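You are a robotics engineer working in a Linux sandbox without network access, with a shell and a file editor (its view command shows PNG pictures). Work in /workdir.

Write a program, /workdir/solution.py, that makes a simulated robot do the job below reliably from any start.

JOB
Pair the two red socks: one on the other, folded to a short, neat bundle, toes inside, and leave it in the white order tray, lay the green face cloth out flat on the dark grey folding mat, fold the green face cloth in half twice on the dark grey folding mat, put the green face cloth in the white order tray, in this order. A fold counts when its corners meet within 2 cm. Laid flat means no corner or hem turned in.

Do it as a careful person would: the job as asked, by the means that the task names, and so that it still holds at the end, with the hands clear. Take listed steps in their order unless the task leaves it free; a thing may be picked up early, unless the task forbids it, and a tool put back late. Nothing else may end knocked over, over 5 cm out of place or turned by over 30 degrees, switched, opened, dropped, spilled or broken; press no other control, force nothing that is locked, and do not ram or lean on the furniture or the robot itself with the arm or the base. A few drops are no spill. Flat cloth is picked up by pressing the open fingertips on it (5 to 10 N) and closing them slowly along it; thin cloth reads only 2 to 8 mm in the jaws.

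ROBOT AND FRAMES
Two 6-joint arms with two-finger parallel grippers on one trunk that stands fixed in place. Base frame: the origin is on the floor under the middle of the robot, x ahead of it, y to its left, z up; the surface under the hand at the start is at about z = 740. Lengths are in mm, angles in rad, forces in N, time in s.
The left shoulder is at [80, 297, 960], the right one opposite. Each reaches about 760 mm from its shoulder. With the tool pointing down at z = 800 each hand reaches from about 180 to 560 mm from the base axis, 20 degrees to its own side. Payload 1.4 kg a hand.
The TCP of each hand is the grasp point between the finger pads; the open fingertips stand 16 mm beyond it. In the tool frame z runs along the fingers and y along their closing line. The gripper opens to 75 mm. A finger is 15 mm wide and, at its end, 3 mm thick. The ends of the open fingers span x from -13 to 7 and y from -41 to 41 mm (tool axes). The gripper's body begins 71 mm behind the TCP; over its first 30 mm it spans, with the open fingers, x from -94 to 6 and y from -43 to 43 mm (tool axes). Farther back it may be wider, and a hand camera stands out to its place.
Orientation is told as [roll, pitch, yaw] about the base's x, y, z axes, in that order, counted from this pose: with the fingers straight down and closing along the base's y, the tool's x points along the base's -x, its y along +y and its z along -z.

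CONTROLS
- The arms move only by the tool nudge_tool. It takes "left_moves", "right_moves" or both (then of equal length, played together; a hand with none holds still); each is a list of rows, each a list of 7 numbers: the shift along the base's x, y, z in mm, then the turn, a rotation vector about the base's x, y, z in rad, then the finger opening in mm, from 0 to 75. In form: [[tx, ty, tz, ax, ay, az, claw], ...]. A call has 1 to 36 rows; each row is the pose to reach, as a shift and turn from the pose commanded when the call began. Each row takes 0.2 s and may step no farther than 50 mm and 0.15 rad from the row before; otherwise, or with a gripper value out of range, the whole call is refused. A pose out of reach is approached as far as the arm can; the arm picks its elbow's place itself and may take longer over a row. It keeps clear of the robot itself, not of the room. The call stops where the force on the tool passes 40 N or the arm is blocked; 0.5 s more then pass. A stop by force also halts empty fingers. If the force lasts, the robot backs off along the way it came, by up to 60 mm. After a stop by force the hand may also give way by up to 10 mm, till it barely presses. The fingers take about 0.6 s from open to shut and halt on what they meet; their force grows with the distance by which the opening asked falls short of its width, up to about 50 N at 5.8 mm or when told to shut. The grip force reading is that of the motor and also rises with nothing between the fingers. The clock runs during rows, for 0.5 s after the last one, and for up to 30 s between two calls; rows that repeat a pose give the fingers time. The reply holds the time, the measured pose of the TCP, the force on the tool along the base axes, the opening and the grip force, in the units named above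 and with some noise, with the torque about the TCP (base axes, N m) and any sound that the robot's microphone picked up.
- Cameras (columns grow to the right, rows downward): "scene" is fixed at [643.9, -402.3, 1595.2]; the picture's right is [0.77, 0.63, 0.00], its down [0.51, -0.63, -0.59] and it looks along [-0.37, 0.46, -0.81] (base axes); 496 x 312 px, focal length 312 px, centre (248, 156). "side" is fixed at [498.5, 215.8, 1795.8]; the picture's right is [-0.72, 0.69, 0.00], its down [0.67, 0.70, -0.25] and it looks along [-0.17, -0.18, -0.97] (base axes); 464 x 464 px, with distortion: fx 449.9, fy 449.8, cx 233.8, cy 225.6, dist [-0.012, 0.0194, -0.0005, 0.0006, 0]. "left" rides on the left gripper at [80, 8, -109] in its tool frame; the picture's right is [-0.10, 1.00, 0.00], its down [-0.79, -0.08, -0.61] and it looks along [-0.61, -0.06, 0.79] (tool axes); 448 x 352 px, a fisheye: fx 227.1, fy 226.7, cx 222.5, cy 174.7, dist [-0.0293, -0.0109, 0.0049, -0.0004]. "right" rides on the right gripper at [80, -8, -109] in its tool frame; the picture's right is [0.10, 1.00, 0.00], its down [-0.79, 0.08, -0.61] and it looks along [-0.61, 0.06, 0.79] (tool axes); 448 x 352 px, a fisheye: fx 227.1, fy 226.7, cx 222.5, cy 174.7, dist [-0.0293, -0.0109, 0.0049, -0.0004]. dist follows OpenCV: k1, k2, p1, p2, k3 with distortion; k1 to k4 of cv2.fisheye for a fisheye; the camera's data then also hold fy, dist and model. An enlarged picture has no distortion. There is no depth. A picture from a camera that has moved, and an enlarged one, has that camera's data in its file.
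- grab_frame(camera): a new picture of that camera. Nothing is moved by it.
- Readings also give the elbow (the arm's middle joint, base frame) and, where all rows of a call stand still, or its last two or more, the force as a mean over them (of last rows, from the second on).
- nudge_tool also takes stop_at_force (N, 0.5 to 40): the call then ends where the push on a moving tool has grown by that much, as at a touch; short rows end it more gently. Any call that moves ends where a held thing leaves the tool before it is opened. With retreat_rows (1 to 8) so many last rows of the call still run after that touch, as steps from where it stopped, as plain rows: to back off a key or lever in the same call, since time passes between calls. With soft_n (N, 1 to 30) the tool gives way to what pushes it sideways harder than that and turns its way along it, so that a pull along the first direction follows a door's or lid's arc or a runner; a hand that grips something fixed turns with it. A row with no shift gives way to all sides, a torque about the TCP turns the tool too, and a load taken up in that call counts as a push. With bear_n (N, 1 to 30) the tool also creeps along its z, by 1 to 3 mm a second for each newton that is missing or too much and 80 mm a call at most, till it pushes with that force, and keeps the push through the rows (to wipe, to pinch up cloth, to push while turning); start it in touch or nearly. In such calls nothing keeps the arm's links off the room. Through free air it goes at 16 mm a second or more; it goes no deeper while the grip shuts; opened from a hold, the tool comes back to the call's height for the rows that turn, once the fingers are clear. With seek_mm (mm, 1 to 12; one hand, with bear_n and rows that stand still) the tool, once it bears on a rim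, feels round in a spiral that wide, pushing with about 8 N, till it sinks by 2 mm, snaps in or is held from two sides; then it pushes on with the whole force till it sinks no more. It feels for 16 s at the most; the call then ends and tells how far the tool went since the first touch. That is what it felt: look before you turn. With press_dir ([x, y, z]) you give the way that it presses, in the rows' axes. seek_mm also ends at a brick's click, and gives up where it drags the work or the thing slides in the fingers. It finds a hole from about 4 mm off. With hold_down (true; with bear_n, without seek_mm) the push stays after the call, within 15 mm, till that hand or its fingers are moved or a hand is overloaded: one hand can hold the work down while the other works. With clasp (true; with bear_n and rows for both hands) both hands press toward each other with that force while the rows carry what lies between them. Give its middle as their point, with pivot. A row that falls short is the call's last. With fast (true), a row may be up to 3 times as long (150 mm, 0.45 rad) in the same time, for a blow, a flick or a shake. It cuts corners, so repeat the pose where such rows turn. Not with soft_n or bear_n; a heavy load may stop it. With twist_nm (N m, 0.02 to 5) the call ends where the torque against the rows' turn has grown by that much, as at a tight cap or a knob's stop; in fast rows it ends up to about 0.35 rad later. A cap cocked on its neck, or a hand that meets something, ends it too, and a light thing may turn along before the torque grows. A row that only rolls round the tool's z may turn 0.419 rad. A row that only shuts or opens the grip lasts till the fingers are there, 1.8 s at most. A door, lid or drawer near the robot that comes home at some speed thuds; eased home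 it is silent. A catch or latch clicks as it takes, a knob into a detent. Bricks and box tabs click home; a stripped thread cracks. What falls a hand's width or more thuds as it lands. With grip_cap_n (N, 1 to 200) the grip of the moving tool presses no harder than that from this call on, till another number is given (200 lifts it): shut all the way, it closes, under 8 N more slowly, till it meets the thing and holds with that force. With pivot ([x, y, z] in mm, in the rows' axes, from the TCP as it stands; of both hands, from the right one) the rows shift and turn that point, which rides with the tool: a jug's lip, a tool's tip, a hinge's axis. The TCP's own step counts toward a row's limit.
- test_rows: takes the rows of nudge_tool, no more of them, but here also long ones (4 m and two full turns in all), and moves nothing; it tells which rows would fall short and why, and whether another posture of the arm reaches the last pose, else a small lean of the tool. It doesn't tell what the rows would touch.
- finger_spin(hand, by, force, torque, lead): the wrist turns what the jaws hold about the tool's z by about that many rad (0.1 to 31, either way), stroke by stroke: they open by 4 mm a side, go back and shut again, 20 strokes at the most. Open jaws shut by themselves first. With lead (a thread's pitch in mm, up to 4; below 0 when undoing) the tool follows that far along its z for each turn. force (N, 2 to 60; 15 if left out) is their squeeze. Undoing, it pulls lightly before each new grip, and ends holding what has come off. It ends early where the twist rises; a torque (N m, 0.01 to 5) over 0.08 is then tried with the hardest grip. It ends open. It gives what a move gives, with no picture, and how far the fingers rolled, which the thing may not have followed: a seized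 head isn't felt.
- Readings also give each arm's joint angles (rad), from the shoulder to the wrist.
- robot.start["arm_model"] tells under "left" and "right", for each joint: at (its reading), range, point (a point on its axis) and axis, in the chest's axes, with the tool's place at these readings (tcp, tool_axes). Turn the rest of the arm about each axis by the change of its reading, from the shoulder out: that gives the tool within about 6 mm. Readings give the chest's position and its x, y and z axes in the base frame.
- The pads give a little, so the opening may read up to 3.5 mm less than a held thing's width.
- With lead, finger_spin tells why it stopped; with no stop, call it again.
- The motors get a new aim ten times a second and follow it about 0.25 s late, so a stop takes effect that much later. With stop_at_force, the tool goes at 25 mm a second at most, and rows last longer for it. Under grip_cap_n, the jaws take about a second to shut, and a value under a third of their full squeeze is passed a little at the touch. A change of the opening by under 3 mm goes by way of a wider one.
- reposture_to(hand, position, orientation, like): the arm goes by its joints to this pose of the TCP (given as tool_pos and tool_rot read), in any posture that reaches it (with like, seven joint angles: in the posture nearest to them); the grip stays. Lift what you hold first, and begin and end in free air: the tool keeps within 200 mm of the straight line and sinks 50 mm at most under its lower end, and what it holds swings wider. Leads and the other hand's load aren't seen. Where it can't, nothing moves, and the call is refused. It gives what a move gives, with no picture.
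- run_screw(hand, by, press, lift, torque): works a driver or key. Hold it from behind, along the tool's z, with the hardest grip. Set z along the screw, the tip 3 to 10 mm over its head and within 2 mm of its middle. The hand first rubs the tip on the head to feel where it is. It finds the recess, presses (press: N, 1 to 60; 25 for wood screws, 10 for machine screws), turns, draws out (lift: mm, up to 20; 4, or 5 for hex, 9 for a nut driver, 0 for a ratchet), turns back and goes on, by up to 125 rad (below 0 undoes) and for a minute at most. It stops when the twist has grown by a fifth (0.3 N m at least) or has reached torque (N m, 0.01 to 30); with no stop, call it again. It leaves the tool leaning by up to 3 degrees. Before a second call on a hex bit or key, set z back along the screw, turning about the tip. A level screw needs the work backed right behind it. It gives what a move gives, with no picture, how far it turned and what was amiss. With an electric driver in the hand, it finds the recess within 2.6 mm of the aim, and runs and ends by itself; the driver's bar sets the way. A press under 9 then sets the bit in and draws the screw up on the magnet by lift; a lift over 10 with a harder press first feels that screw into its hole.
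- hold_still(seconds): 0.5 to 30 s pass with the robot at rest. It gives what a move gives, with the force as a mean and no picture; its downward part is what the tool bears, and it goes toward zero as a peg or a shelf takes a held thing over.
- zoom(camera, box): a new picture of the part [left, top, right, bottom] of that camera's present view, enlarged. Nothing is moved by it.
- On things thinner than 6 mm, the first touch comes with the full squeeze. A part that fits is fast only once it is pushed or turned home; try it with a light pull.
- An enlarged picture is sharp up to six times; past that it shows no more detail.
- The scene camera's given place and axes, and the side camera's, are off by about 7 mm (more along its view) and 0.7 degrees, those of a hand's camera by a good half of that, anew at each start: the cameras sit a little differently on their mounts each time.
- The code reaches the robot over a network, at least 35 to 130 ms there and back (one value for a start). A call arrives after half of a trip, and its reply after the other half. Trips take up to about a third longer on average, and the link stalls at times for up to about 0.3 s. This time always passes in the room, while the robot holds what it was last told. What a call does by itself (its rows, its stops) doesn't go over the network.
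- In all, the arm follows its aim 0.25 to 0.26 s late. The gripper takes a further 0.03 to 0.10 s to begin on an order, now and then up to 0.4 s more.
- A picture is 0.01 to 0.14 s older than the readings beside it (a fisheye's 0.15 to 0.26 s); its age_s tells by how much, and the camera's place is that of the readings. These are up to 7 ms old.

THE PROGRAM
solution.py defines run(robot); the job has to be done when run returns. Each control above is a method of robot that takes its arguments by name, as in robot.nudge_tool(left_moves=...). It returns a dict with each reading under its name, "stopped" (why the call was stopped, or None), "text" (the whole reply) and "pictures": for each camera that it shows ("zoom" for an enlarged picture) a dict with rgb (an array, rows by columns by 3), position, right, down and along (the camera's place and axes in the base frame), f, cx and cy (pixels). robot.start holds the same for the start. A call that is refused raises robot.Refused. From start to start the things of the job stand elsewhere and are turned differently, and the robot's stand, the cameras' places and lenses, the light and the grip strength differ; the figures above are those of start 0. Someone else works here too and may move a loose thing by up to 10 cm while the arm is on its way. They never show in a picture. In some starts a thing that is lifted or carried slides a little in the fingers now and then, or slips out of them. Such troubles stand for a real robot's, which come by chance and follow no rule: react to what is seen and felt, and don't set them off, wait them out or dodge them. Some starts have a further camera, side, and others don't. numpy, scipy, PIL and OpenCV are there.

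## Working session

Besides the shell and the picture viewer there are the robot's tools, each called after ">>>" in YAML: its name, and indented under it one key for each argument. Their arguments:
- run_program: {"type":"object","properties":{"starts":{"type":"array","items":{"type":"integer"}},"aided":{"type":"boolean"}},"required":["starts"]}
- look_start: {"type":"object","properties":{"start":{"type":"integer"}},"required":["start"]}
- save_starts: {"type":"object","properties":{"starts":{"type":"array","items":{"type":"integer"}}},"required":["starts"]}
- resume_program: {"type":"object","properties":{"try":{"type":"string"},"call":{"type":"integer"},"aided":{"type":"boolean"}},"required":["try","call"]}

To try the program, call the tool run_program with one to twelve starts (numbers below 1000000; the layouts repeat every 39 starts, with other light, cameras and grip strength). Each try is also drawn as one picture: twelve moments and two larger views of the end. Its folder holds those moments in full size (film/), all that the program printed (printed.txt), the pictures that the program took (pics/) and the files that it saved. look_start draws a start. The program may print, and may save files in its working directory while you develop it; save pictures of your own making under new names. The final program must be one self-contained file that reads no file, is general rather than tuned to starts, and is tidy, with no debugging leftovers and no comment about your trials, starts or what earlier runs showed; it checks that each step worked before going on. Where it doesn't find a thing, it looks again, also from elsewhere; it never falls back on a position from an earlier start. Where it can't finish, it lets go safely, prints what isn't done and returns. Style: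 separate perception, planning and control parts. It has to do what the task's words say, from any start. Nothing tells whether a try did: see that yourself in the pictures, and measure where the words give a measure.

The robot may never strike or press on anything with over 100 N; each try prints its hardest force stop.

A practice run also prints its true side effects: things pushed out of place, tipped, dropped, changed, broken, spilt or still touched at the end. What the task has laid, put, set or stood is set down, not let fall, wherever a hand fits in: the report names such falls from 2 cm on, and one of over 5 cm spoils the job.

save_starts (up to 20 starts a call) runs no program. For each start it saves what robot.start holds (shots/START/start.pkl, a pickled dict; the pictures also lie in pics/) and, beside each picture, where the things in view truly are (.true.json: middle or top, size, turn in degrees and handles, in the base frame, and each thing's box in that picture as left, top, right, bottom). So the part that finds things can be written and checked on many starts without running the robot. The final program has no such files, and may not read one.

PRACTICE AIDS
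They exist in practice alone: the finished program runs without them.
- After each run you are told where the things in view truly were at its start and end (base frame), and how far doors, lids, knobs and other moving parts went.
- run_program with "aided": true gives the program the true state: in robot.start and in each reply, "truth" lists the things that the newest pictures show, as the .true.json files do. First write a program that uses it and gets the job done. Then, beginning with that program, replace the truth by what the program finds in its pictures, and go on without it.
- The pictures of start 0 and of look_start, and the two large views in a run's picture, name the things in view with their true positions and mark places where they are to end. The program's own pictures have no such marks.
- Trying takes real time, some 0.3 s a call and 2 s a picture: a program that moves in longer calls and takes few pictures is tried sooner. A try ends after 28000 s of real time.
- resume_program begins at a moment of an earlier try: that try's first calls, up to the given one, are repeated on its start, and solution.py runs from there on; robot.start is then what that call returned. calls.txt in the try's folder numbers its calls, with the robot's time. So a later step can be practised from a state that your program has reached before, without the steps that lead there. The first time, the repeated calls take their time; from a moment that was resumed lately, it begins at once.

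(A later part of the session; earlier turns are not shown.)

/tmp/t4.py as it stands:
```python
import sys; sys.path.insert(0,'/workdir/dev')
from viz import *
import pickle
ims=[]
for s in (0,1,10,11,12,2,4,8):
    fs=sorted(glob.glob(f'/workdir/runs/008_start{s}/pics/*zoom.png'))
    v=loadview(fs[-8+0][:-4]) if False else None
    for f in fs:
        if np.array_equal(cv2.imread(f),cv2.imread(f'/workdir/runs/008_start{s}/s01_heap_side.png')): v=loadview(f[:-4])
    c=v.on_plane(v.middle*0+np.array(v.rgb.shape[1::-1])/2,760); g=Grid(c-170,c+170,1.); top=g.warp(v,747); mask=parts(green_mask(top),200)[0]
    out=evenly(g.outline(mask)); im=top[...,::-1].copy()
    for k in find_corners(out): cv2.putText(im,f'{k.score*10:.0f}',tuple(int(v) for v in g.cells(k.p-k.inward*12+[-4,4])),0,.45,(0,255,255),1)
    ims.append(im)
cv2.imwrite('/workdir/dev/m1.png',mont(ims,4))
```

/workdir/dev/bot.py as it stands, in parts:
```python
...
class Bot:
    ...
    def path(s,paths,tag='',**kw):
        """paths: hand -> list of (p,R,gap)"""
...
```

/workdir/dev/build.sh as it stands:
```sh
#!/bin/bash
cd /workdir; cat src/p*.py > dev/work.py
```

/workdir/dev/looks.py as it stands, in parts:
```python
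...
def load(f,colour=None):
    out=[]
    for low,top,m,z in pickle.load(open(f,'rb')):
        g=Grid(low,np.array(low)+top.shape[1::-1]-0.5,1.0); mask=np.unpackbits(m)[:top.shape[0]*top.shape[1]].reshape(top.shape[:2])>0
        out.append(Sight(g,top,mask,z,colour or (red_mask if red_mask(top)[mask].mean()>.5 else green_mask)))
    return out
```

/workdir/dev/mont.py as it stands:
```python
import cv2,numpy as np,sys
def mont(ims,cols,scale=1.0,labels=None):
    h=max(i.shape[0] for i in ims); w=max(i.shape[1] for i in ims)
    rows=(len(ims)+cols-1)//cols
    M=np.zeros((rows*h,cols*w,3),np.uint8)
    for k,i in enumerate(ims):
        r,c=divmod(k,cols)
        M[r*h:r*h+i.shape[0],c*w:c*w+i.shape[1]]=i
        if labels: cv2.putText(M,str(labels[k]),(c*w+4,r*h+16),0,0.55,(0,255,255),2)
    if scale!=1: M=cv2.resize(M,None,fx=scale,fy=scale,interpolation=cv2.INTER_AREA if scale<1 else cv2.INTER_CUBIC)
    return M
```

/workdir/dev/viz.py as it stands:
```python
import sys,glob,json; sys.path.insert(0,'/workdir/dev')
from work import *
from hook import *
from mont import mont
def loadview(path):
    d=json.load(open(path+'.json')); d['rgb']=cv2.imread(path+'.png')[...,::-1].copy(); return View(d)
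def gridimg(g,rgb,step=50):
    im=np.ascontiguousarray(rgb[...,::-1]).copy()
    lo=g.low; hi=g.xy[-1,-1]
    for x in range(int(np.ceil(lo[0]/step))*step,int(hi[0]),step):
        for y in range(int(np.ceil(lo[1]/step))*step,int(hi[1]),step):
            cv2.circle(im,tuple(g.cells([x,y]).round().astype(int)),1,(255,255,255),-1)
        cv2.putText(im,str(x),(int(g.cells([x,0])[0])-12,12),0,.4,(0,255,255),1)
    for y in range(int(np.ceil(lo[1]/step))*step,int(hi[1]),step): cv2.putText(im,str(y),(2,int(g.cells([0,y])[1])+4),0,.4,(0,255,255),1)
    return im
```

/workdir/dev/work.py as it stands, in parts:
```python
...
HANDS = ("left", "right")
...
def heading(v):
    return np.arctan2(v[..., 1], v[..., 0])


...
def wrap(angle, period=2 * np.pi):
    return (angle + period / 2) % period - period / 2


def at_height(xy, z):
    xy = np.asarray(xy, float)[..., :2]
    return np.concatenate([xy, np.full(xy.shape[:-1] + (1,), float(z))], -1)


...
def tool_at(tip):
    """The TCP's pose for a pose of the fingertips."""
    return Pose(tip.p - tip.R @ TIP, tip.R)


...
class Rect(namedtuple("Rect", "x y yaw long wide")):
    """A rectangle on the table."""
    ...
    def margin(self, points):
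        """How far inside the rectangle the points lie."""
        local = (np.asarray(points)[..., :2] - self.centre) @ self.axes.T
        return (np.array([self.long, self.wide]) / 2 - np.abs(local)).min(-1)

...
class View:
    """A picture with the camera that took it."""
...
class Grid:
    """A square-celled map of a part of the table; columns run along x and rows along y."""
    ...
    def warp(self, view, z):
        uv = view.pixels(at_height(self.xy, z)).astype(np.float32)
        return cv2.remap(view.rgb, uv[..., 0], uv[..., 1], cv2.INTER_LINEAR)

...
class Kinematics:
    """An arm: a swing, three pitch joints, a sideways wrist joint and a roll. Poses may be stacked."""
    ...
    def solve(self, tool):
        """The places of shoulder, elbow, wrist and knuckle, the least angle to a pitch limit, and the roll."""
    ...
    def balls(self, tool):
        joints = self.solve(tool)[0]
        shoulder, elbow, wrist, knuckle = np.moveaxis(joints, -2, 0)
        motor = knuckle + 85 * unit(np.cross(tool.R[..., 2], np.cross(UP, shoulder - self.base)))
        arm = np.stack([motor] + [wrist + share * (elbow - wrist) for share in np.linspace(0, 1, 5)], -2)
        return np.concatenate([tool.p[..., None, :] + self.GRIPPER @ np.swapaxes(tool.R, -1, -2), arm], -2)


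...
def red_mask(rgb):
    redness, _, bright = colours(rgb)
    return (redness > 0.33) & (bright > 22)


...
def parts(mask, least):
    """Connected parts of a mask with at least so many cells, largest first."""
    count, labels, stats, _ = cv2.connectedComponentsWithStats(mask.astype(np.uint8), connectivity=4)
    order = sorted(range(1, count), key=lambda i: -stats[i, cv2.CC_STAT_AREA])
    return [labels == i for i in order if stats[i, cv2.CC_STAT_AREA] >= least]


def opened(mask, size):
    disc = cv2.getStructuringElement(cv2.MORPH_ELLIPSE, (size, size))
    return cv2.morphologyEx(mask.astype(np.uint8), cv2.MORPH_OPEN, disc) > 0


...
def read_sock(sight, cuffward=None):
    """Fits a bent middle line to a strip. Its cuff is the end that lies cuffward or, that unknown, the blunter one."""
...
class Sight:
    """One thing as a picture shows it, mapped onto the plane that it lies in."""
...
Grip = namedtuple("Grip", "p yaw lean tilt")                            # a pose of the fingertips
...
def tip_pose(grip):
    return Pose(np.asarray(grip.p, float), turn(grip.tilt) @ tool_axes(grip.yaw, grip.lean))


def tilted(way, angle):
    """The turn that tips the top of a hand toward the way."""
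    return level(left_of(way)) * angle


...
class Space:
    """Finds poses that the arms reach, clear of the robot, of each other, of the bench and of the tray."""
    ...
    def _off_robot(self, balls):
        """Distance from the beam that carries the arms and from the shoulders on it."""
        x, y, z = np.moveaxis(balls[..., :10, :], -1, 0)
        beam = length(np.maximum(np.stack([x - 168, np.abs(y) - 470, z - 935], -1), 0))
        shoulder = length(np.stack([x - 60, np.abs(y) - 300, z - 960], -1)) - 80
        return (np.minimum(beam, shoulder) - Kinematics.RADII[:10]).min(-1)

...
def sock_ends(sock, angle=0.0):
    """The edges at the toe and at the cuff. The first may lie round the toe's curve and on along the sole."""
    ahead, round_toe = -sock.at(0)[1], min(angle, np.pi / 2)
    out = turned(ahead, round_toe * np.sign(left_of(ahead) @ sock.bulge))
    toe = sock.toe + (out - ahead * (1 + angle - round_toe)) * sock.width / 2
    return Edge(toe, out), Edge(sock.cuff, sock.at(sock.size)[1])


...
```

```bash
cd /workdir && cat dev/rows.py dev/cloth.py dev/looks.py dev/t4.py dev/grid.py; ls runs/022* | head -40
```

```text
"""one row per start: rows.py RUN pattern [cell size]"""
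import sys,glob,os,re; sys.path.insert(0,'/workdir/dev')
from mont import *
run,pat=sys.argv[1:3]; cell=int(sys.argv[3]) if len(sys.argv)>3 else 220; only=sys.argv[4].split(',') if len(sys.argv)>4 else None
R=[]
for d in sorted(glob.glob(f'/workdir/runs/{run}_start*'),key=lambda d:int(d.split('start')[-1])):
    if only and d.split('start')[-1] not in only: continue
    fs=sorted(f for p in pat.split(',') for f in glob.glob(d+'/'+p)); row=[]
    for f in fs:
        im=cv2.imread(f); s=cell/max(im.shape[:2]); im=cv2.resize(im,None,fx=s,fy=s,interpolation=cv2.INTER_AREA if s<1 else cv2.INTER_CUBIC)
        c=np.zeros((cell,cell,3),np.uint8); c[:im.shape[0],:im.shape[1]]=im[:cell,:cell]
        cv2.putText(c,d.split('start')[-1]+' '+os.path.basename(f)[1:-4][:18],(2,11),0,.4,(0,255,255),1); row.append(c)
    if row: R.append(np.hstack(row))
W=max(r.shape[1] for r in R); k=max(1,int(np.sqrt(len(R)*cell/W*1.2)))
cv2.imwrite('/workdir/dev/m1.png',mont(R,k))
"""cloth.py RUN starts cell [max]: the cloth's looks, a row a start"""
import sys,glob,cv2,numpy as np,os
run=sys.argv[1]; cell=int(sys.argv[3]); mx=int(sys.argv[4]) if len(sys.argv)>4 else 12; skip=int(sys.argv[5]) if len(sys.argv)>5 else 0; R=[]
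ds=[f'/workdir/runs/{run}_start{s}' for s in sys.argv[2].split(',')] if sys.argv[2]!='all' else sorted(glob.glob(f'/workdir/runs/{run}_start*'))
for d in ds:
    T=[]; s=d.split('start')[-1]
    for f in sorted(glob.glob(d+'/s[0-9]*.png')):
        im=cv2.imread(f)
        if (im[...,1].astype(int)-im[...,2]>18).mean()<0.04 or (im[...,2].astype(int)-im[...,1]>30).mean()>0.12: continue
        k=cell/max(im.shape[:2]); im=cv2.resize(im,None,fx=k,fy=k,interpolation=cv2.INTER_AREA); c=np.zeros((cell,cell,3),np.uint8); c[:im.shape[0],:im.shape[1]]=im[:cell,:cell]
        cv2.putText(c,f'{s} '+os.path.basename(f)[1:-4],(2,11),0,.4,(0,255,255),1); T.append(c)
    T=T[skip:skip+mx]
    if T: R.append(np.hstack(T+[T[0]*0]*(mx-len(T))))
cv2.imwrite('/workdir/dev/m1.png',np.vstack(R))
import sys; sys.path.insert(0,'/workdir/dev')
from work import *
import pickle,glob
def load(f,colour=None):
    out=[]
    for low,top,m,z in pickle.load(open(f,'rb')):
        g=Grid(low,np.array(low)+top.shape[1::-1]-0.5,1.0); mask=np.unpackbits(m)[:top.shape[0]*top.shape[1]].reshape(top.shape[:2])>0
        out.append(Sight(g,top,mask,z,colour or (red_mask if red_mask(top)[mask].mean()>.5 else green_mask)))
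    return out
import sys; sys.path.insert(0,'/workdir/dev')
from work import *
import pickle,time,json,glob
np.set_printoptions(precision=0,suppress=True,linewidth=200)
def D(P): return f'{P.cost:.1f}'+('' if P.first is None else ''.join(f' {h[0]}{np.degrees(P.first[h].yaw):.0f}>{np.degrees(P.last[h].yaw):.0f}' for h in P.first))
def rectsight(r,z=750):
    g=Grid(r.centre-200,r.centre+200,1.); m=r.margin(g.xy)>0
    return Sight(g,np.zeros(m.shape+(3,),np.uint8),m,z,red_mask)
for n in map(int,sys.argv[1].split(',')) if len(sys.argv)>1 else range(39):
    st=pickle.load(open(f'/workdir/shots/{n}/start.pkl','rb'))
    T=json.load(open(glob.glob(f'/workdir/shots/{n}/**/*side.true.json',recursive=True)[0])); T=T if isinstance(T,list) else T['things']
    t=[t for t in T if t['name']=='white order tray' and 'top' in t][0]; tray=Rect(*t['top'][:2],wrap(np.radians(t['yaw']-90),np.pi),340,210)
    v=View(st['pictures']['side']); mat=find_mat(View(st['pictures']['scene'])) or find_mat(v)
    t=[t for t in T if 'mat' in t['name']][0]; c=t.get('top') or t.get('middle'); mat=Rect(*c[:2],0,390,330)
    sp=Space({h:Kinematics(st['arm_model'][h],np.array(st['chest position'])) for h in HANDS}); sp.tray=tray
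    S=[]
    for cam in('scene','side'):
        g=Grid(mat.centre-260,mat.centre+260,1.); top=g.warp(View(st['pictures'][cam]),749); S=[Sight(g,top,m,749,red_mask) for m in parts(opened(red_mask(top),3),3000)]
        socks=[read_sock(s) for s in S]
        if len(S)==2 and all(map(is_flat_sock,S,socks)): break
    else: print(n,mat.centre,'hidden',[(int(s.area),int(k.size)) for s,k in zip(S,socks)]); socks=None
    t0=time.time(); out=f'{n} {mat.centre} {tray.centre}'
    if socks:
        P,low=plan_stack(sp,socks); out+=f' stack {D(P)}'+(f" a{np.degrees(wrap(heading(P.goals['right'].out)-heading(-low.at(0)[1]))):.0f} b{P.style.back:.2f}" if low else '')
        if low:
            P=plan_toe_fold(sp,low); out+=f' x{low.heel[0]:.0f} toe {D(P)}'
            half=low._replace(toe=low.at(low.size-230)[0]); P=plan_cuff_fold(sp,half); out+=f' cuff {D(P)}'
            w=unit(low.cuff-low.toe); P=plan_bundle(sp,rectsight(Rect(*(low.heel-[12,0]),heading(w),110,85)),w); out+=f' bun {D(P)}'+(f" {(next(iter(P.last.values())).p[:2]-tray.centre)}" if P.last else '')
    pl=cloth_place(mat,tray); q=pl.corners; P=plan_first_fold(sp,q); out+=f' | f1 {D(P)}'
    q2=np.array([q[0],(q[0]+q[1])/2,(q[2]+q[3])/2,q[3]]); P=plan_second_fold(sp,q2); out+=f' f2 {D(P)}'
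    if P.first:
        s=np.sign(next(iter(P.goals.values())).out[1]); P=plan_packet(sp,Rect(pl.x-70,pl.y+70*s,0,139,139).corners); out+=f' pk {D(P)}'
    print(out,f'{time.time()-t0:.0f}s',flush=True)
    if 0:
        for s in socks:
            print(s.toe,s.heel,s.cuff,s.size,'tray margin',tray.margin(s.points).max())
            for h,share in (('right',.15),('left',.89),('left',.8),('left',.7)):
                p=at_height(s.at(share*s.size)[0],744); print('  ',h,share,p,round(sp.costs(h,Wish(p)).min(),2),round(tray.margin(p)))
"""grid.py RUN pattern cols cell"""
import sys,glob,os; import cv2,numpy as np
run,pat=sys.argv[1:3]; cols=int(sys.argv[3]); cell=int(sys.argv[4]); T=[]
for d in sorted(glob.glob(f'/workdir/runs/{run}*'),key=lambda d:int(d.split('start')[-1])):
  for f in sorted(f for p in pat.split(',') for f in glob.glob(d+'/'+p)):
    im=cv2.imread(f); s=cell/max(im.shape[:2]); im=cv2.resize(im,None,fx=s,fy=s,interpolation=cv2.INTER_AREA if s<1 else cv2.INTER_CUBIC)
    c=np.zeros((cell,cell,3),np.uint8); c[:im.shape[0],:im.shape[1]]=im[:cell,:cell]
    cv2.putText(c,d.split('start')[-1]+' '+os.path.basename(f)[1:-4][:22],(2,11),0,.4,(0,255,255),1); T.append(c)
while len(T)%cols: T.append(T[0]*0)
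cv2.imwrite('/workdir/dev/m1.png',np.vstack([np.hstack(T[i:i+cols]) for i in range(0,len(T),cols)]))
runs/022_start117:
calls.txt
film
film.png
log.txt
look01.pkl
look02.pkl
look03.pkl
look04.pkl
look05.pkl
look06.pkl
look07.pkl
look08.pkl
pics
printed.txt
rec.pkl
s01_stack.png
s02_stack.png
s03_stack.png
s04_stack.png
s05_stack.png
s06_stack.png
s07_stack.png
s08_stack.png
solution.py

runs/022_start118:
calls.txt
film
film.png
log.txt
look01.pkl
look02.pkl
look03.pkl
look04.pkl
look05.pkl
look06.pkl
look07.pkl
look08.pkl
look09.pkl
```

```bash
cd /workdir && grep -h STORY runs/022_*/log.txt | paste <(ls -d runs/022_*) - | cut -c1-330; python dev/rows.py 022 "s0[1-6]_*.png" 200 118,119,121,124,128,129,120,138
```

```text
runs/022_start117	STORY 170s stack !stopped in row 2 (left h stack !stopped in row 3 (left h stack !stopped in row 2 (left h stack !stopped in row 3 (left h stack !stopped in row 2 (left h stack !stopped in row 2 (left h stack !stopped in row 2 (left h stack !stopped in row 3 (left h FAIL(gave up)
runs/022_start118	STORY 273s stack toe cuff stow OK drag !not in the drag lay_out f1 f2 stow OK
runs/022_start119	STORY 479s stack toe cuff stow OK drag !not where  drag lay_out f1 f2 lay_out f1 f2 lay_out !right hand out of reach, lay_out lay_out lay_out FAIL(gave up)
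runs/022_start120	STORY 281s stack toe cuff stow OK drag !not where  drag lay_out !not where  lay_out f1 f2 stow OK
runs/022_start121	STORY 480s stack toe cuff stow OK drag lay_out f1 lay_out lay_out lay_out lay_out lay_out lay_out lay_out lay_out f1 FAIL(gave up)
runs/022_start124	STORY 422s stack toe cuff stow OK drag lay_out f1 f2 drag !not where  drag drag drag lay_out !not in the lay_out !left hand out of reach,  drag lay_out FAIL(gave up)
runs/022_start128	STORY 386s stack toe cuff stow OK drag lay_out f1 f2 stow drag !not in the drag !not in the drag !not in the drag !not in the drag !not in the drag !not in the drag !not in the FAIL(gave up)
runs/022_start129	STORY 470s stack toe cuff stow OK drag !not in the drag lay_out f1 !stopped in row 13 (right f2 !stopped in row 3 (left h f2 !not in the f2 lay_out !left hand out of reach,  lay_out lay_out lay_out f1 !stopped in row 4 (left h FAIL(gave up)
runs/022_start137	STORY 222s stack toe toe toe toe spread !stopped in row 17 (right spread !right hand out of reach, spread !right hand out of reach, FAIL(gave up)
runs/022_start138	STORY 196s stack toe cuff stow !not where  stow stow cuff !not where  cuff FAIL(gave up)
runs/022_start141	STORY 264s stack !stopped in row 6 (left h spread spread !not in the spread spread spread spread spread FAIL(gave up)
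runs/022_start155	STORY 467s stack toe spread spread toe cuff stow OK drag lay_out f1 !not in the lay_out f1 f2 drag drag lay_out FAIL(time)
```

View /workdir/dev/m1.png

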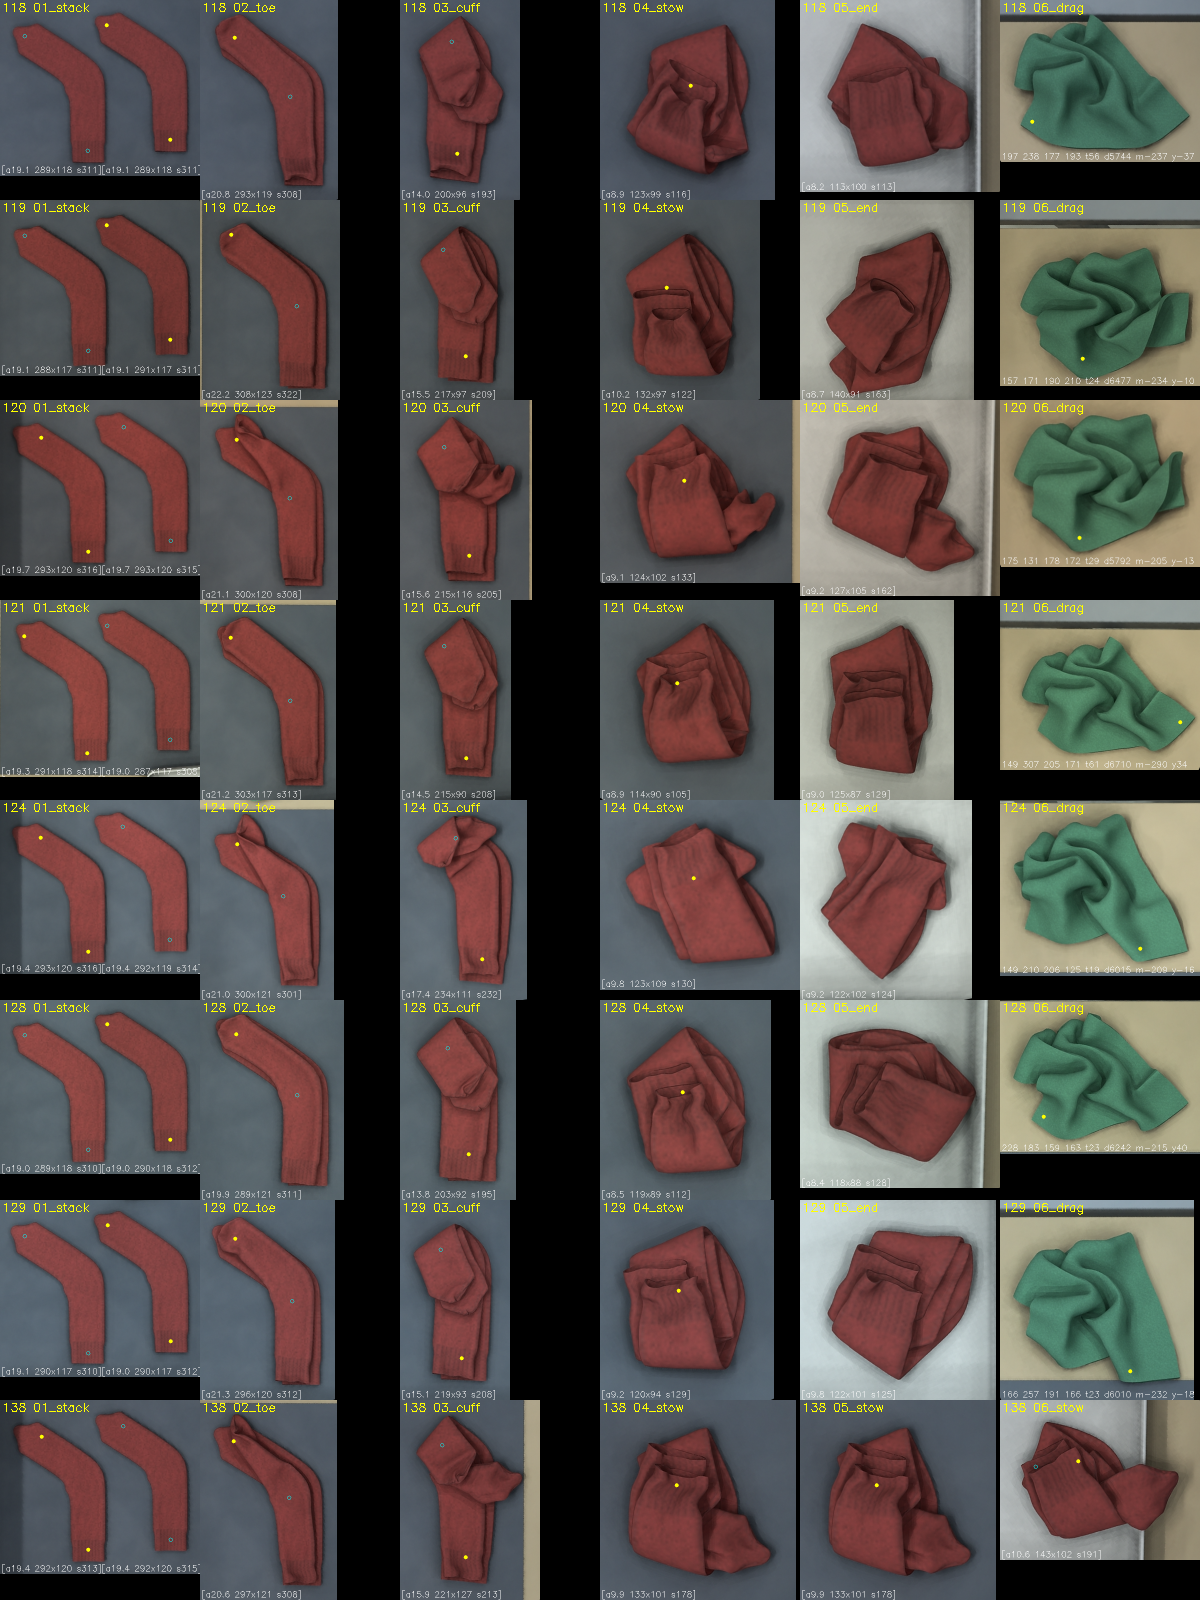

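```bash
cd /workdir && bash dev/build.sh && nproc && (for p in 0,1,2,3,4,5,6,7,8,9 10,11,12,13,14,15,16,17,18,19 20,21,22,23,24,25,26,27,28,29 30,31,32,33,34,35,36,37,38; do python dev/t4.py $p > /tmp/t4_${p%%,*}.txt 2>&1 & done; wait; cat /tmp/t4_0.txt /tmp/t4_10.txt /tmp/t4_20.txt /tmp/t4_30.txt | cut -c1-210)
```

```text
2
0 [350. 130.] [390. 399.] stack 2.9 l-40>-35 r135>130 a0 b0.30 x475 toe 0.0 l-60>-30 cuff 0.0 l0>-40 bun 0.1 l-30>5 [96. -3.] | f1 0.8 l-90>-90 r85>85 f2 0.2 l0>0 pk 0.9 l75>80 7s
1 [500. -70.] [500. 215.] stack 1.2 l0>0 r-55>-55 a0 b0.30 x486 toe 0.2 l-55>-30 cuff 0.2 r0>-40 bun 0.3 l-30>-90 [80.  0.] | f1 1.3 l-70>-75 r80>80 f2 0.1 r0>0 pk 0.2 l-90>-90 1s
2 [450. -20.] [450. 265.] stack 0.9 l0>0 r-60>-60 a0 b0.30 x416 toe 0.0 l-60>-35 cuff 0.1 l0>-40 bun 0.1 l-30>0 [ 95. -14.] | f1 0.3 l-85>-85 r90>90 f2 0.1 r0>0 pk 0.3 l-90>-90 2s
3 [350.  80.] [431. 366.] stack 2.7 l0>0 r35>35 a90 b0.30 x468 toe 0.0 l-60>-30 cuff 0.0 l0>-40 bun 0.1 l-30>0 [ 95. -13.] | f1 0.5 l-85>-85 r85>85 f2 0.2 l0>0 pk 0.4 l-85>-85 6s
4 [400.  80.] [654. 323.] stack 3.1 l25>20 r-60>-60 a0 b0.30 x372 toe 0.1 l-60>-25 cuff 0.0 l0>-35 bun 2.4 l-30>-10 [ 63. -20.] | f1 0.4 l-90>-90 r85>85 f2 0.0 l0>0 pk 0.2 l-85>-90 5s
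5 [500.  30.] [564. 317.] stack 0.4 l0>0 r-55>-55 a0 b0.30 x463 toe 0.0 l-55>-25 cuff 0.1 l-5>-40 bun 0.2 l-30>-90 [80.  4.] | f1 1.1 l-75>-80 r80>80 f2 0.2 l0>0 pk 0.2 l-90>-85 2s
6 [450.  80.] [450. 365.] stack 0.8 l0>0 r120>120 a0 b0.30 x422 toe 0.0 l-55>-30 cuff 0.1 l0>-40 bun 0.1 l-30>0 [ 95. -15.] | f1 0.4 l-90>-90 r85>85 f2 0.2 l0>0 pk 0.3 l-90>-90 2s
7 [350.  80.] [350. 365.] stack 1.3 l0>0 r130>125 a0 b0.30 x474 toe 0.0 l-55>-25 cuff 0.1 l0>-40 bun 0.1 l-30>0 [ 95. -14.] | f1 0.6 l-85>-85 r85>85 f2 0.2 l0>0 pk 2.6 l-85>-80 2s
8 [500. -20.] [500. 265.] stack 0.6 l0>0 r-55>-55 a0 b0.30 x463 toe 0.0 l-60>-30 cuff 0.1 l0>-40 bun 0.2 l-30>-90 [80.  0.] | f1 1.1 l-70>-75 r80>80 f2 0.2 r0>0 pk 0.2 l-90>-90 1s
9 [500.  80.] [500. 365.] stack 0.9 l5>5 r120>120 a0 b0.30 x484 toe 0.0 l-60>-30 cuff 0.1 l0>-40 bun 0.2 l-30>0 [ 95. -15.] | f1 1.1 l-75>-75 r75>75 f2 0.2 l0>0 pk 0.3 l-90>-90 1s
10 [450. -20.] [450. 265.] stack 0.9 l0>0 r-60>-60 a0 b0.30 x411 toe 0.0 l-60>-30 cuff 0.1 l0>-40 bun 0.1 l-30>0 [ 95. -15.] | f1 0.3 l-85>-85 r90>90 f2 0.1 r0>0 pk 0.3 l-90>-90 2s
11 [450. 130.] [559. 441.] stack 1.0 l0>0 r120>120 a0 b0.30 x409 toe 0.0 l-60>-30 cuff 0.0 l0>-40 bun 0.2 l-25>-85 [80.  1.] | f1 0.5 l-90>-90 r80>80 f2 0.1 l0>0 pk 0.3 l85>85 2s
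12 [500. 130.] [500. 415.] stack 0.7 l0>0 r130>130 a0 b0.30 x473 toe 0.0 l-55>-25 cuff 0.1 l0>-40 bun 0.2 l-30>0 [ 95. -15.] | f1 1.3 l-75>-75 r70>75 f2 0.2 l0>0 pk 0.4 l-85>-80 2s
13 [450.  80.] [450. 365.] stack 1.3 l0>0 r-55>-55 a0 b0.30 x399 toe 0.0 l-60>-30 cuff 0.1 l0>-40 bun 0.1 l-30>0 [ 95. -15.] | f1 0.4 l-90>-90 r85>85 f2 0.2 l0>0 pk 0.3 l-90>-90 2s
14 [400. 130.] [400. 415.] stack 1.8 l0>0 r-50>-50 a0 b0.30 x524 toe 0.0 l-60>-25 cuff 0.1 l0>-35 bun 0.1 l-30>0 [ 95. -15.] | f1 0.6 l-90>-90 r80>80 f2 0.2 l0>0 pk 0.5 l80>80 2s
15 [400.  80.] [491. 373.] stack 1.4 l0>0 r-55>-55 a0 b0.30 x504 toe 0.0 l-55>-30 cuff 0.0 l0>-40 bun 0.2 l-25>-80 [80. 11.] | f1 0.5 l-90>-90 r85>85 f2 0.2 l0>0 pk 0.2 l-90>-80 2s
16 [450. -20.] [450. 265.] stack 0.5 l0>0 r-55>-55 a0 b0.30 x434 toe 0.0 l-60>-30 cuff 0.1 l0>-40 bun 0.1 l-30>0 [ 95. -15.] | f1 0.3 l-85>-85 r90>90 f2 0.1 r0>0 pk 0.3 l-90>-90 2s
17 [500.  30.] [500. 315.] stack 0.8 l0>0 r120>120 a0 b0.30 x472 toe 0.0 l-55>-30 cuff 0.1 l0>-45 bun 0.2 l-30>-90 [80.  0.] | f1 1.1 l-75>-75 r80>80 f2 0.2 l0>0 pk 0.2 l-90>-90 2s
18 [500.  30.] [500. 315.] stack 0.8 l5>5 r-55>-55 a0 b0.30 x476 toe 0.0 l-60>-30 cuff 0.1 l0>-40 bun 0.2 l-30>-90 [80.  0.] | f1 1.1 l-75>-75 r80>80 f2 0.2 l0>0 pk 0.2 l-90>-90 2s
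19 [500.  30.] [500. 315.] stack 0.4 l0>0 r-55>-55 a0 b0.30 x462 toe 0.0 l-60>-35 cuff 0.0 l0>-40 bun 0.2 l-30>-90 [80.  0.] | f1 1.1 l-75>-75 r80>80 f2 0.2 l0>0 pk 0.2 l-90>-90 2s
20 [350. -70.] [402. 217.] stack 2.6 l0>0 r35>35 a90 b0.30 x457 toe 0.2 r-55>-25 cuff 0.1 r0>-40 bun 0.2 l-30>-5 [ 94. -18.] | f1 0.5 l-85>-85 r85>85 f2 0.1 r0>0 pk 0.4 l-85>-85 7s
21 [350. -70.] [498. 227.] stack 2.7 l0>0 r35>35 a90 b0.30 x466 toe 0.2 r-55>-25 cuff 0.1 r0>-40 bun 0.3 l-30>-90 [81.  1.] | f1 0.5 l-85>-85 r85>85 f2 0.1 r0>0 pk 0.2 l-90>-90 6s
22 [500. 130.] [526. 402.] stack 0.4 l0>0 r125>125 a0 b0.30 x450 toe 0.0 l-60>-30 cuff 0.1 l0>-40 bun 0.2 l-25>-85 [80.  3.] | f1 1.3 l-75>-75 r75>75 f2 0.2 l0>0 pk 0.3 l-90>-85 2s
23 [450.  30.] [450. 315.] stack 3.9 l20>35 r-55>-55 a0 b0.30 x414 toe 0.0 l-60>-25 cuff 0.2 l0>-35 bun 0.1 l-25>0 [ 95. -14.] | f1 0.3 l-90>-90 r85>85 f2 0.2 l0>0 pk 0.3 l-90>-90 7s
24 [400. -20.] [414. 241.] stack 2.3 l0>0 r110>110 a0 b0.30 x529 toe 0.3 l-55>-30 cuff 0.3 l0>-40 bun 0.2 l-30>-5 [ 94. -21.] | f1 0.4 l-85>-85 r90>90 f2 0.1 r0>0 pk 0.4 l-90>-90 2s
25 [450. 130.] [450. 415.] stack 0.9 l0>0 r120>120 a0 b0.30 x416 toe 0.0 l-55>-30 cuff 0.1 l0>-40 bun 0.1 l-30>0 [ 95. -15.] | f1 0.6 l-90>-90 r80>80 f2 0.2 l0>0 pk 0.4 l-85>-80 1s
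26 [450.  80.] [450. 365.] stack 0.7 l0>0 r120>120 a0 b0.30 x422 toe 0.0 l-55>-25 cuff 0.1 l0>-40 bun 0.1 l-30>0 [ 95. -14.] | f1 0.4 l-90>-90 r85>85 f2 0.2 l0>0 pk 0.3 l-90>-90 1s
27 [450.  80.] [450. 365.] stack 0.6 l0>0 r120>120 a0 b0.30 x426 toe 0.0 l-55>-30 cuff 0.1 l0>-40 bun 0.1 l-30>0 [ 95. -15.] | f1 0.4 l-90>-90 r85>85 f2 0.2 l0>0 pk 0.3 l-90>-90 1s
28 [500.  30.] [500. 315.] stack 0.5 l0>0 r-55>-55 a0 b0.30 x464 toe 0.0 l-60>-30 cuff 0.1 l0>-40 bun 0.2 l-30>-90 [80.  0.] | f1 1.1 l-75>-75 r80>80 f2 0.2 l0>0 pk 0.2 l-90>-90 1s
29 [500. -70.] [500. 215.] stack 0.5 l-5>-5 r-55>-55 a0 b0.30 x454 toe 0.1 l-60>-30 cuff 0.2 r0>-40 bun 0.2 l-30>-90 [80.  0.] | f1 1.3 l-70>-75 r80>80 f2 0.1 r0>0 pk 0.2 l-90>-90 1s
30 [400. -20.] [400. 265.] stack 1.7 l0>0 r-60>-60 a0 b0.30 x378 toe 0.1 l-60>-35 cuff 0.1 l0>-40 bun 0.1 l-30>0 [ 95. -14.] | f1 0.3 l-85>-85 r90>90 f2 0.1 r0>0 pk 0.5 l-85>-80 1s
31 [450. 130.] [450. 415.] stack 0.5 l0>0 r120>120 a0 b0.30 x430 toe 0.0 l-60>-30 cuff 0.0 l0>-40 bun 0.1 l-30>0 [ 95. -15.] | f1 0.6 l-90>-90 r80>80 f2 0.2 l0>0 pk 0.4 l-85>-80 2s
32 [350.  80.] [405. 348.] stack 2.9 l0>0 r35>35 a90 b0.30 x461 toe 0.0 l-60>-35 cuff 0.1 l0>-45 bun 0.1 l-30>0 [ 95. -11.] | f1 0.5 l-85>-85 r85>85 f2 0.2 l0>0 pk 0.6 l-85>-80 7s
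33 [400.  80.] [400. 365.] stack 1.4 l0>0 r-55>-55 a0 b0.30 x515 toe 0.1 l-55>-25 cuff 0.0 l0>-40 bun 0.1 l-30>0 [ 95. -15.] | f1 0.4 l-90>-90 r85>85 f2 0.2 l0>0 pk 0.8 l-80>-75 2s
34 [400.  80.] [400. 365.] stack 1.8 l0>0 r-55>-55 a0 b0.30 x378 toe 0.0 l-60>-30 cuff 0.1 l0>-40 bun 0.1 l-30>0 [ 95. -15.] | f1 0.4 l-90>-90 r85>85 f2 0.2 l0>0 pk 0.8 l-80>-75 3s
35 [450. -20.] [450. 265.] stack 0.7 l0>0 r-55>-55 a0 b0.30 x423 toe 0.0 l-60>-30 cuff 0.1 l0>-40 bun 0.1 l-30>0 [ 95. -15.] | f1 0.3 l-85>-85 r90>90 f2 0.1 r0>0 pk 0.3 l-90>-90 2s
36 [500. -70.] [500. 215.] stack 0.8 l0>0 r-55>-55 a0 b0.30 x475 toe 0.2 r-55>-25 cuff 0.1 r0>-40 bun 0.3 l-30>-90 [81.  0.] | f1 1.3 l-70>-75 r80>80 f2 0.1 r0>0 pk 0.2 l-90>-90 2s
37 [500. -20.] [500. 265.] stack 0.7 l0>0 r-55>-55 a0 b0.30 x476 toe 0.1 l-55>-25 cuff 0.2 l0>-40 bun 0.2 l-30>-90 [81.  0.] | f1 1.1 l-70>-75 r80>80 f2 0.2 r0>0 pk 0.2 l-90>-90 2s
38 [350. 130.] [350. 415.] stack 2.2 l0>0 r150>150 a34 b0.30 x484 toe 0.0 l-55>-25 cuff 0.1 l0>-35 bun 0.1 l-30>0 [ 95. -14.] | f1 0.7 l-85>-85 r85>85 f2 0.2 l0>0 pk 2.6 l-80>-75 3s
```

```bash
cd /workdir && cat > dev/t5.py <<'E'
import sys; sys.path.insert(0,'/workdir/dev')
from work import *
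import work as W
import pickle,time,json,glob
np.set_printoptions(precision=0,suppress=True,linewidth=200)
def setup(n):
    st=pickle.load(open(f'/workdir/shots/{n}/start.pkl','rb'))
    T=json.load(open(glob.glob(f'/workdir/shots/{n}/**/*side.true.json',recursive=True)[0])); T=T if isinstance(T,list) else T['things']
    t=[t for t in T if t['name']=='white order tray' and 'top' in t][0]; tray=Rect(*t['top'][:2],wrap(np.radians(t['yaw']-90),np.pi),340,210)
    t=[t for t in T if 'mat' in t['name']][0]; c=t.get('top') or t.get('middle'); mat=Rect(*c[:2],0,390,330)
    sp=Space({h:Kinematics(st['arm_model'][h],np.array(st['chest position'])) for h in HANDS}); sp.tray=tray
    for cam in('side','scene'):
        g=Grid(mat.centre-260,mat.centre+260,1.); top=g.warp(View(st['pictures'][cam]),749); S=[Sight(g,top,m,749,red_mask) for m in parts(opened(red_mask(top),3),3000)]
        socks=[read_sock(s) for s in S]
        if len(S)==2 and all(map(is_flat_sock,S,socks)): break
    o=np.argsort([s.heel[0] for s in socks])
    return sp,mat,tray,[S[k] for k in o],[socks[k] for k in o]
if __name__=='__main__':
  for n in map(int,sys.argv[1].split(',')):
    sp,mat,tray,S,socks=setup(n)
    print(n,mat.centre,[(s.toe,s.cuff,round(tray.margin(s.cuff))) for s in socks])
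    e=sock_ends(socks[0])[0]; ch=sp.chains['right']
    for yaw in (heading(e.out)+np.pi/2,wrap(heading(e.out)-np.pi/2)):
      for tilt in (0.1,-0.1,-0.3):
        out=''
        for lean in (-0.5,-0.35,-0.2,0,0.2):
            tool=tool_at(tip_pose(Grip(at_height(e.p-5*e.out,742),wrap(yaw),lean,tilted(e.out,tilt))))
            _,sl,roll=ch.solve(tool); b=ch.balls(tool)
            out+=f' | s{sl:.2f} r{ch.most_roll-abs(roll):.2f} o{sp._off_robot(b):.0f}'
        print('  ',round(np.degrees(wrap(yaw))),tilt,out)
E
python dev/t5.py 3,20,32,38,7,0
```

```text
3 [350.  80.] [(array([187., -22.]), array([320., 218.]), -41), (array([337., -43.]), array([470., 196.]), -66)]
   -59 0.1  | s0.53 r0.29 o-12 | s0.54 r0.21 o-16 | s0.58 r0.13 o-16 | s0.67 r0.01 o-26 | s0.79 r-0.12 o-28
   -59 -0.1  | s0.71 r0.31 o15 | s0.74 r0.24 o3 | s0.78 r0.17 o-10 | s0.88 r0.06 o-16 | s0.82 r-0.04 o-19
   -59 -0.3  | s0.90 r0.33 o20 | s0.94 r0.27 o18 | s0.86 r0.21 o15 | s0.73 r0.12 o-3 | s0.59 r0.03 o-16
   121 0.1  | s0.61 r1.47 o-36 | s0.78 r1.39 o-36 | s0.94 r1.32 o-36 | s0.92 r1.23 o-32 | s0.77 r1.14 o-30
   121 -0.1  | s0.44 r1.36 o-36 | s0.59 r1.29 o-36 | s0.73 r1.23 o-32 | s0.89 r1.16 o-30 | s0.97 r1.08 o-30
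   121 -0.3  | s0.25 r1.24 o-36 | s0.38 r1.19 o-30 | s0.50 r1.14 o-30 | s0.65 r1.08 o-30 | s0.78 r1.02 o-30
20 [350. -70.] [(array([316.,  36.]), array([ 181., -183.]), -303), (array([ 352., -192.]), array([466.,  36.]), -73)]
   179 0.1  | s1.13 r0.11 o-13 | s1.05 r0.08 o8 | s0.92 r0.04 o21 | s0.74 r-0.03 o41 | s0.53 r-0.11 o64
   179 -0.1  | s0.93 r0.09 o-19 | s0.98 r0.05 o8 | s1.05 r0.00 o20 | s1.03 r-0.08 o40 | s0.80 r-0.17 o63
   179 -0.3  | s0.76 r0.09 o-31 | s0.79 r0.04 o-3 | s0.85 r-0.01 o20 | s0.96 r-0.11 o40 | s1.07 r-0.23 o63
   -1 0.1  | s-0.21 r1.35 o120 | s0.09 r1.29 o96 | s0.33 r1.24 o72 | s0.57 r1.18 o43 | s0.78 r1.13 o18
   -1 -0.1  | s0.13 r1.45 o120 | s0.40 r1.38 o95 | s0.61 r1.31 o72 | s0.85 r1.24 o43 | s1.07 r1.17 o17
   -1 -0.3  | s0.37 r1.54 o119 | s0.63 r1.45 o95 | s0.86 r1.37 o71 | s1.12 r1.28 o42 | s1.10 r1.20 o17
32 [350.  80.] [(array([183., -14.]), array([315., 222.]), -18), (array([332., -34.]), array([463., 202.]), -43)]
   -58 0.1  | s0.54 r0.27 o-16 | s0.56 r0.20 o-16 | s0.60 r0.12 o-18 | s0.69 r-0.00 o-28 | s0.82 r-0.13 o-28
   -58 -0.1  | s0.72 r0.29 o11 | s0.75 r0.22 o-3 | s0.80 r0.15 o-16 | s0.90 r0.05 o-16 | s0.81 r-0.05 o-23
   -58 -0.3  | s0.92 r0.31 o15 | s0.94 r0.25 o14 | s0.85 r0.19 o10 | s0.72 r0.11 o-10 | s0.57 r0.03 o-16
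   122 0.1  | s0.59 r1.47 o-36 | s0.77 r1.40 o-36 | s0.93 r1.32 o-36 | s0.95 r1.23 o-35 | s0.79 r1.15 o-32
   122 -0.1  | s0.42 r1.36 o-36 | s0.57 r1.30 o-36 | s0.71 r1.24 o-32 | s0.88 r1.16 o-30 | s0.99 r1.09 o-30
   122 -0.3  | s0.23 r1.25 o-37 | s0.36 r1.20 o-32 | s0.48 r1.15 o-30 | s0.63 r1.09 o-30 | s0.77 r1.03 o-30
38 [350. 130.] [(array([198.,  38.]), array([330., 290.]), -20), (array([351.,  20.]), array([483., 272.]), -38)]
   -57 0.1  | s0.75 r0.20 o-2 | s0.78 r0.14 o-15 | s0.83 r0.08 o-16 | s0.94 r-0.02 o-16 | s0.94 r-0.13 o-26
   -57 -0.1  | s0.94 r0.22 o25 | s0.99 r0.17 o12 | s1.02 r0.11 o-2 | s0.86 r0.03 o-16 | s0.68 r-0.06 o-16
   -57 -0.3  | s0.93 r0.24 o31 | s0.83 r0.20 o29 | s0.73 r0.15 o23 | s0.58 r0.09 o3 | s0.42 r0.01 o-16
   123 0.1  | s0.42 r1.44 o-36 | s0.62 r1.36 o-36 | s0.79 r1.29 o-36 | s1.00 r1.21 o-32 | s1.05 r1.13 o-30
   123 -0.1  | s0.21 r1.33 o-36 | s0.39 r1.27 o-32 | s0.55 r1.22 o-30 | s0.74 r1.15 o-30 | s0.91 r1.09 o-30
   123 -0.3  | s-0.06 r1.23 o-32 | s0.13 r1.18 o-30 | s0.28 r1.14 o-30 | s0.46 r1.08 o-30 | s0.62 r1.03 o-21
7 [350.  80.] [(array([211.,   2.]), array([321., 236.]), -24), (array([344., -28.]), array([472., 218.]), -42)]
   -56 0.1  | s0.70 r0.33 o11 | s0.71 r0.26 o-2 | s0.74 r0.19 o-15 | s0.82 r0.08 o-16 | s0.94 r-0.04 o-16
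   -56 -0.1  | s0.90 r0.34 o38 | s0.92 r0.28 o25 | s0.96 r0.22 o11 | s0.91 r0.12 o-7 | s0.76 r0.02 o-16
   -56 -0.3  | s0.89 r0.36 o44 | s0.83 r0.31 o42 | s0.75 r0.25 o36 | s0.63 r0.17 o16 | s0.49 r0.09 o-3
   124 0.1  | s0.57 r1.39 o-36 | s0.74 r1.31 o-36 | s0.89 r1.23 o-32 | s1.06 r1.14 o-30 | s0.91 r1.06 o-30
   124 -0.1  | s0.37 r1.29 o-32 | s0.52 r1.22 o-30 | s0.65 r1.16 o-30 | s0.81 r1.08 o-30 | s0.96 r1.01 o-29
   124 -0.3  | s0.15 r1.18 o-30 | s0.28 r1.13 o-30 | s0.40 r1.08 o-30 | s0.54 r1.02 o-24 | s0.67 r0.96 o-8
0 [350. 130.] [(array([209.,  45.]), array([327., 278.]), -7), (array([340.,  10.]), array([477., 250.]), -53)]
   -59 0.1  | s0.78 r0.16 o9 | s0.82 r0.11 o-3 | s0.87 r0.05 o-14 | s0.98 r-0.04 o-16 | s0.91 r-0.15 o-16
   -59 -0.1  | s0.97 r0.18 o37 | s1.02 r0.14 o25 | s1.01 r0.09 o12 | s0.84 r0.01 o-4 | s0.65 r-0.08 o-16
   -59 -0.3  | s0.93 r0.21 o41 | s0.82 r0.17 o40 | s0.71 r0.13 o37 | s0.56 r0.07 o19 | s0.38 r-0.00 o0
   121 0.1  | s0.37 r1.45 o-36 | s0.57 r1.37 o-36 | s0.75 r1.30 o-32 | s0.97 r1.22 o-30 | s1.10 r1.15 o-30
   121 -0.1  | s0.14 r1.34 o-32 | s0.34 r1.28 o-30 | s0.51 r1.23 o-30 | s0.71 r1.17 o-30 | s0.89 r1.11 o-29
   121 -0.3  | s-0.20 r1.24 o-30 | s0.06 r1.19 o-30 | s0.23 r1.15 o-30 | s0.42 r1.10 o-23 | s0.60 r1.05 o-8
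```

```bash
cd /workdir && python - <<'E'
import json,glob
T=json.load(open(glob.glob('shots/3/**/*side.true.json',recursive=True)[0])); T=T if isinstance(T,list) else T['things']
for t in T: print(t)
E
python dev/grid.py 022 "s*_f2.png" 6 330
```

```text
{'name': 'white order tray', 'top': [431.0, 366.0, 744.0], 'size': [198.0, 328.0], 'yaw': -89.0}
{'name': 'red sock', 'centre': [287.0, 80.0, 746.0], 'corners': [[186.0, -24.0, 747.0], [231.0, -36.0, 747.0], [352.0, 217.0, 748.0], [295.0, 217.0, 749.0]], 'top_z': 754.0, 'box': [200, 200, 296, 243]}
{'name': 'red sock', 'centre': [437.0, 60.0, 746.0], 'corners': [[336.0, -44.0, 747.0], [381.0, -56.0, 747.0], [502.0, 197.0, 748.0], [445.0, 197.0, 749.0]], 'top_z': 754.0, 'box': [210, 250, 320, 297]}
{'name': 'green face cloth', 'centre': [378.0, -203.0, 760.0], 'corners': [[275.0, -205.0, 752.0], [441.0, -274.0, 759.0], [486.0, -168.0, 752.0], [345.0, -115.0, 744.0]], 'top_z': 794.0, 'box': [131, 252, 192, 332]}
{'name': 'dark grey folding mat', 'top': [350.0, 80.0, 742.0], 'size': [330.0, 390.0], 'yaw': 90.0}
{'name': 'white order tray', 'centre': [431.0, 366.0, 760.0], 'size': [210.0, 340.0, 40.0], 'yaw': 91.0, 'tilt': 0, 'foot_top_z': [740.0, 780.0], 'box': [329, 161, 435, 299]}
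{'name': 'brown folding box lid flap', 'centre': [330.0, -407.0, 741.0], 'handles': [[330.0, -392.0, 741.0]], 'moves': 'turns', 'axis': [1.0, 0.0, 0.0], 'pivot': [330.0, -429.0, 741.0], 'now': 0.0, 'shut_open': [90.0, 0.0], 'box': [65, 276, 96, 334]}
```

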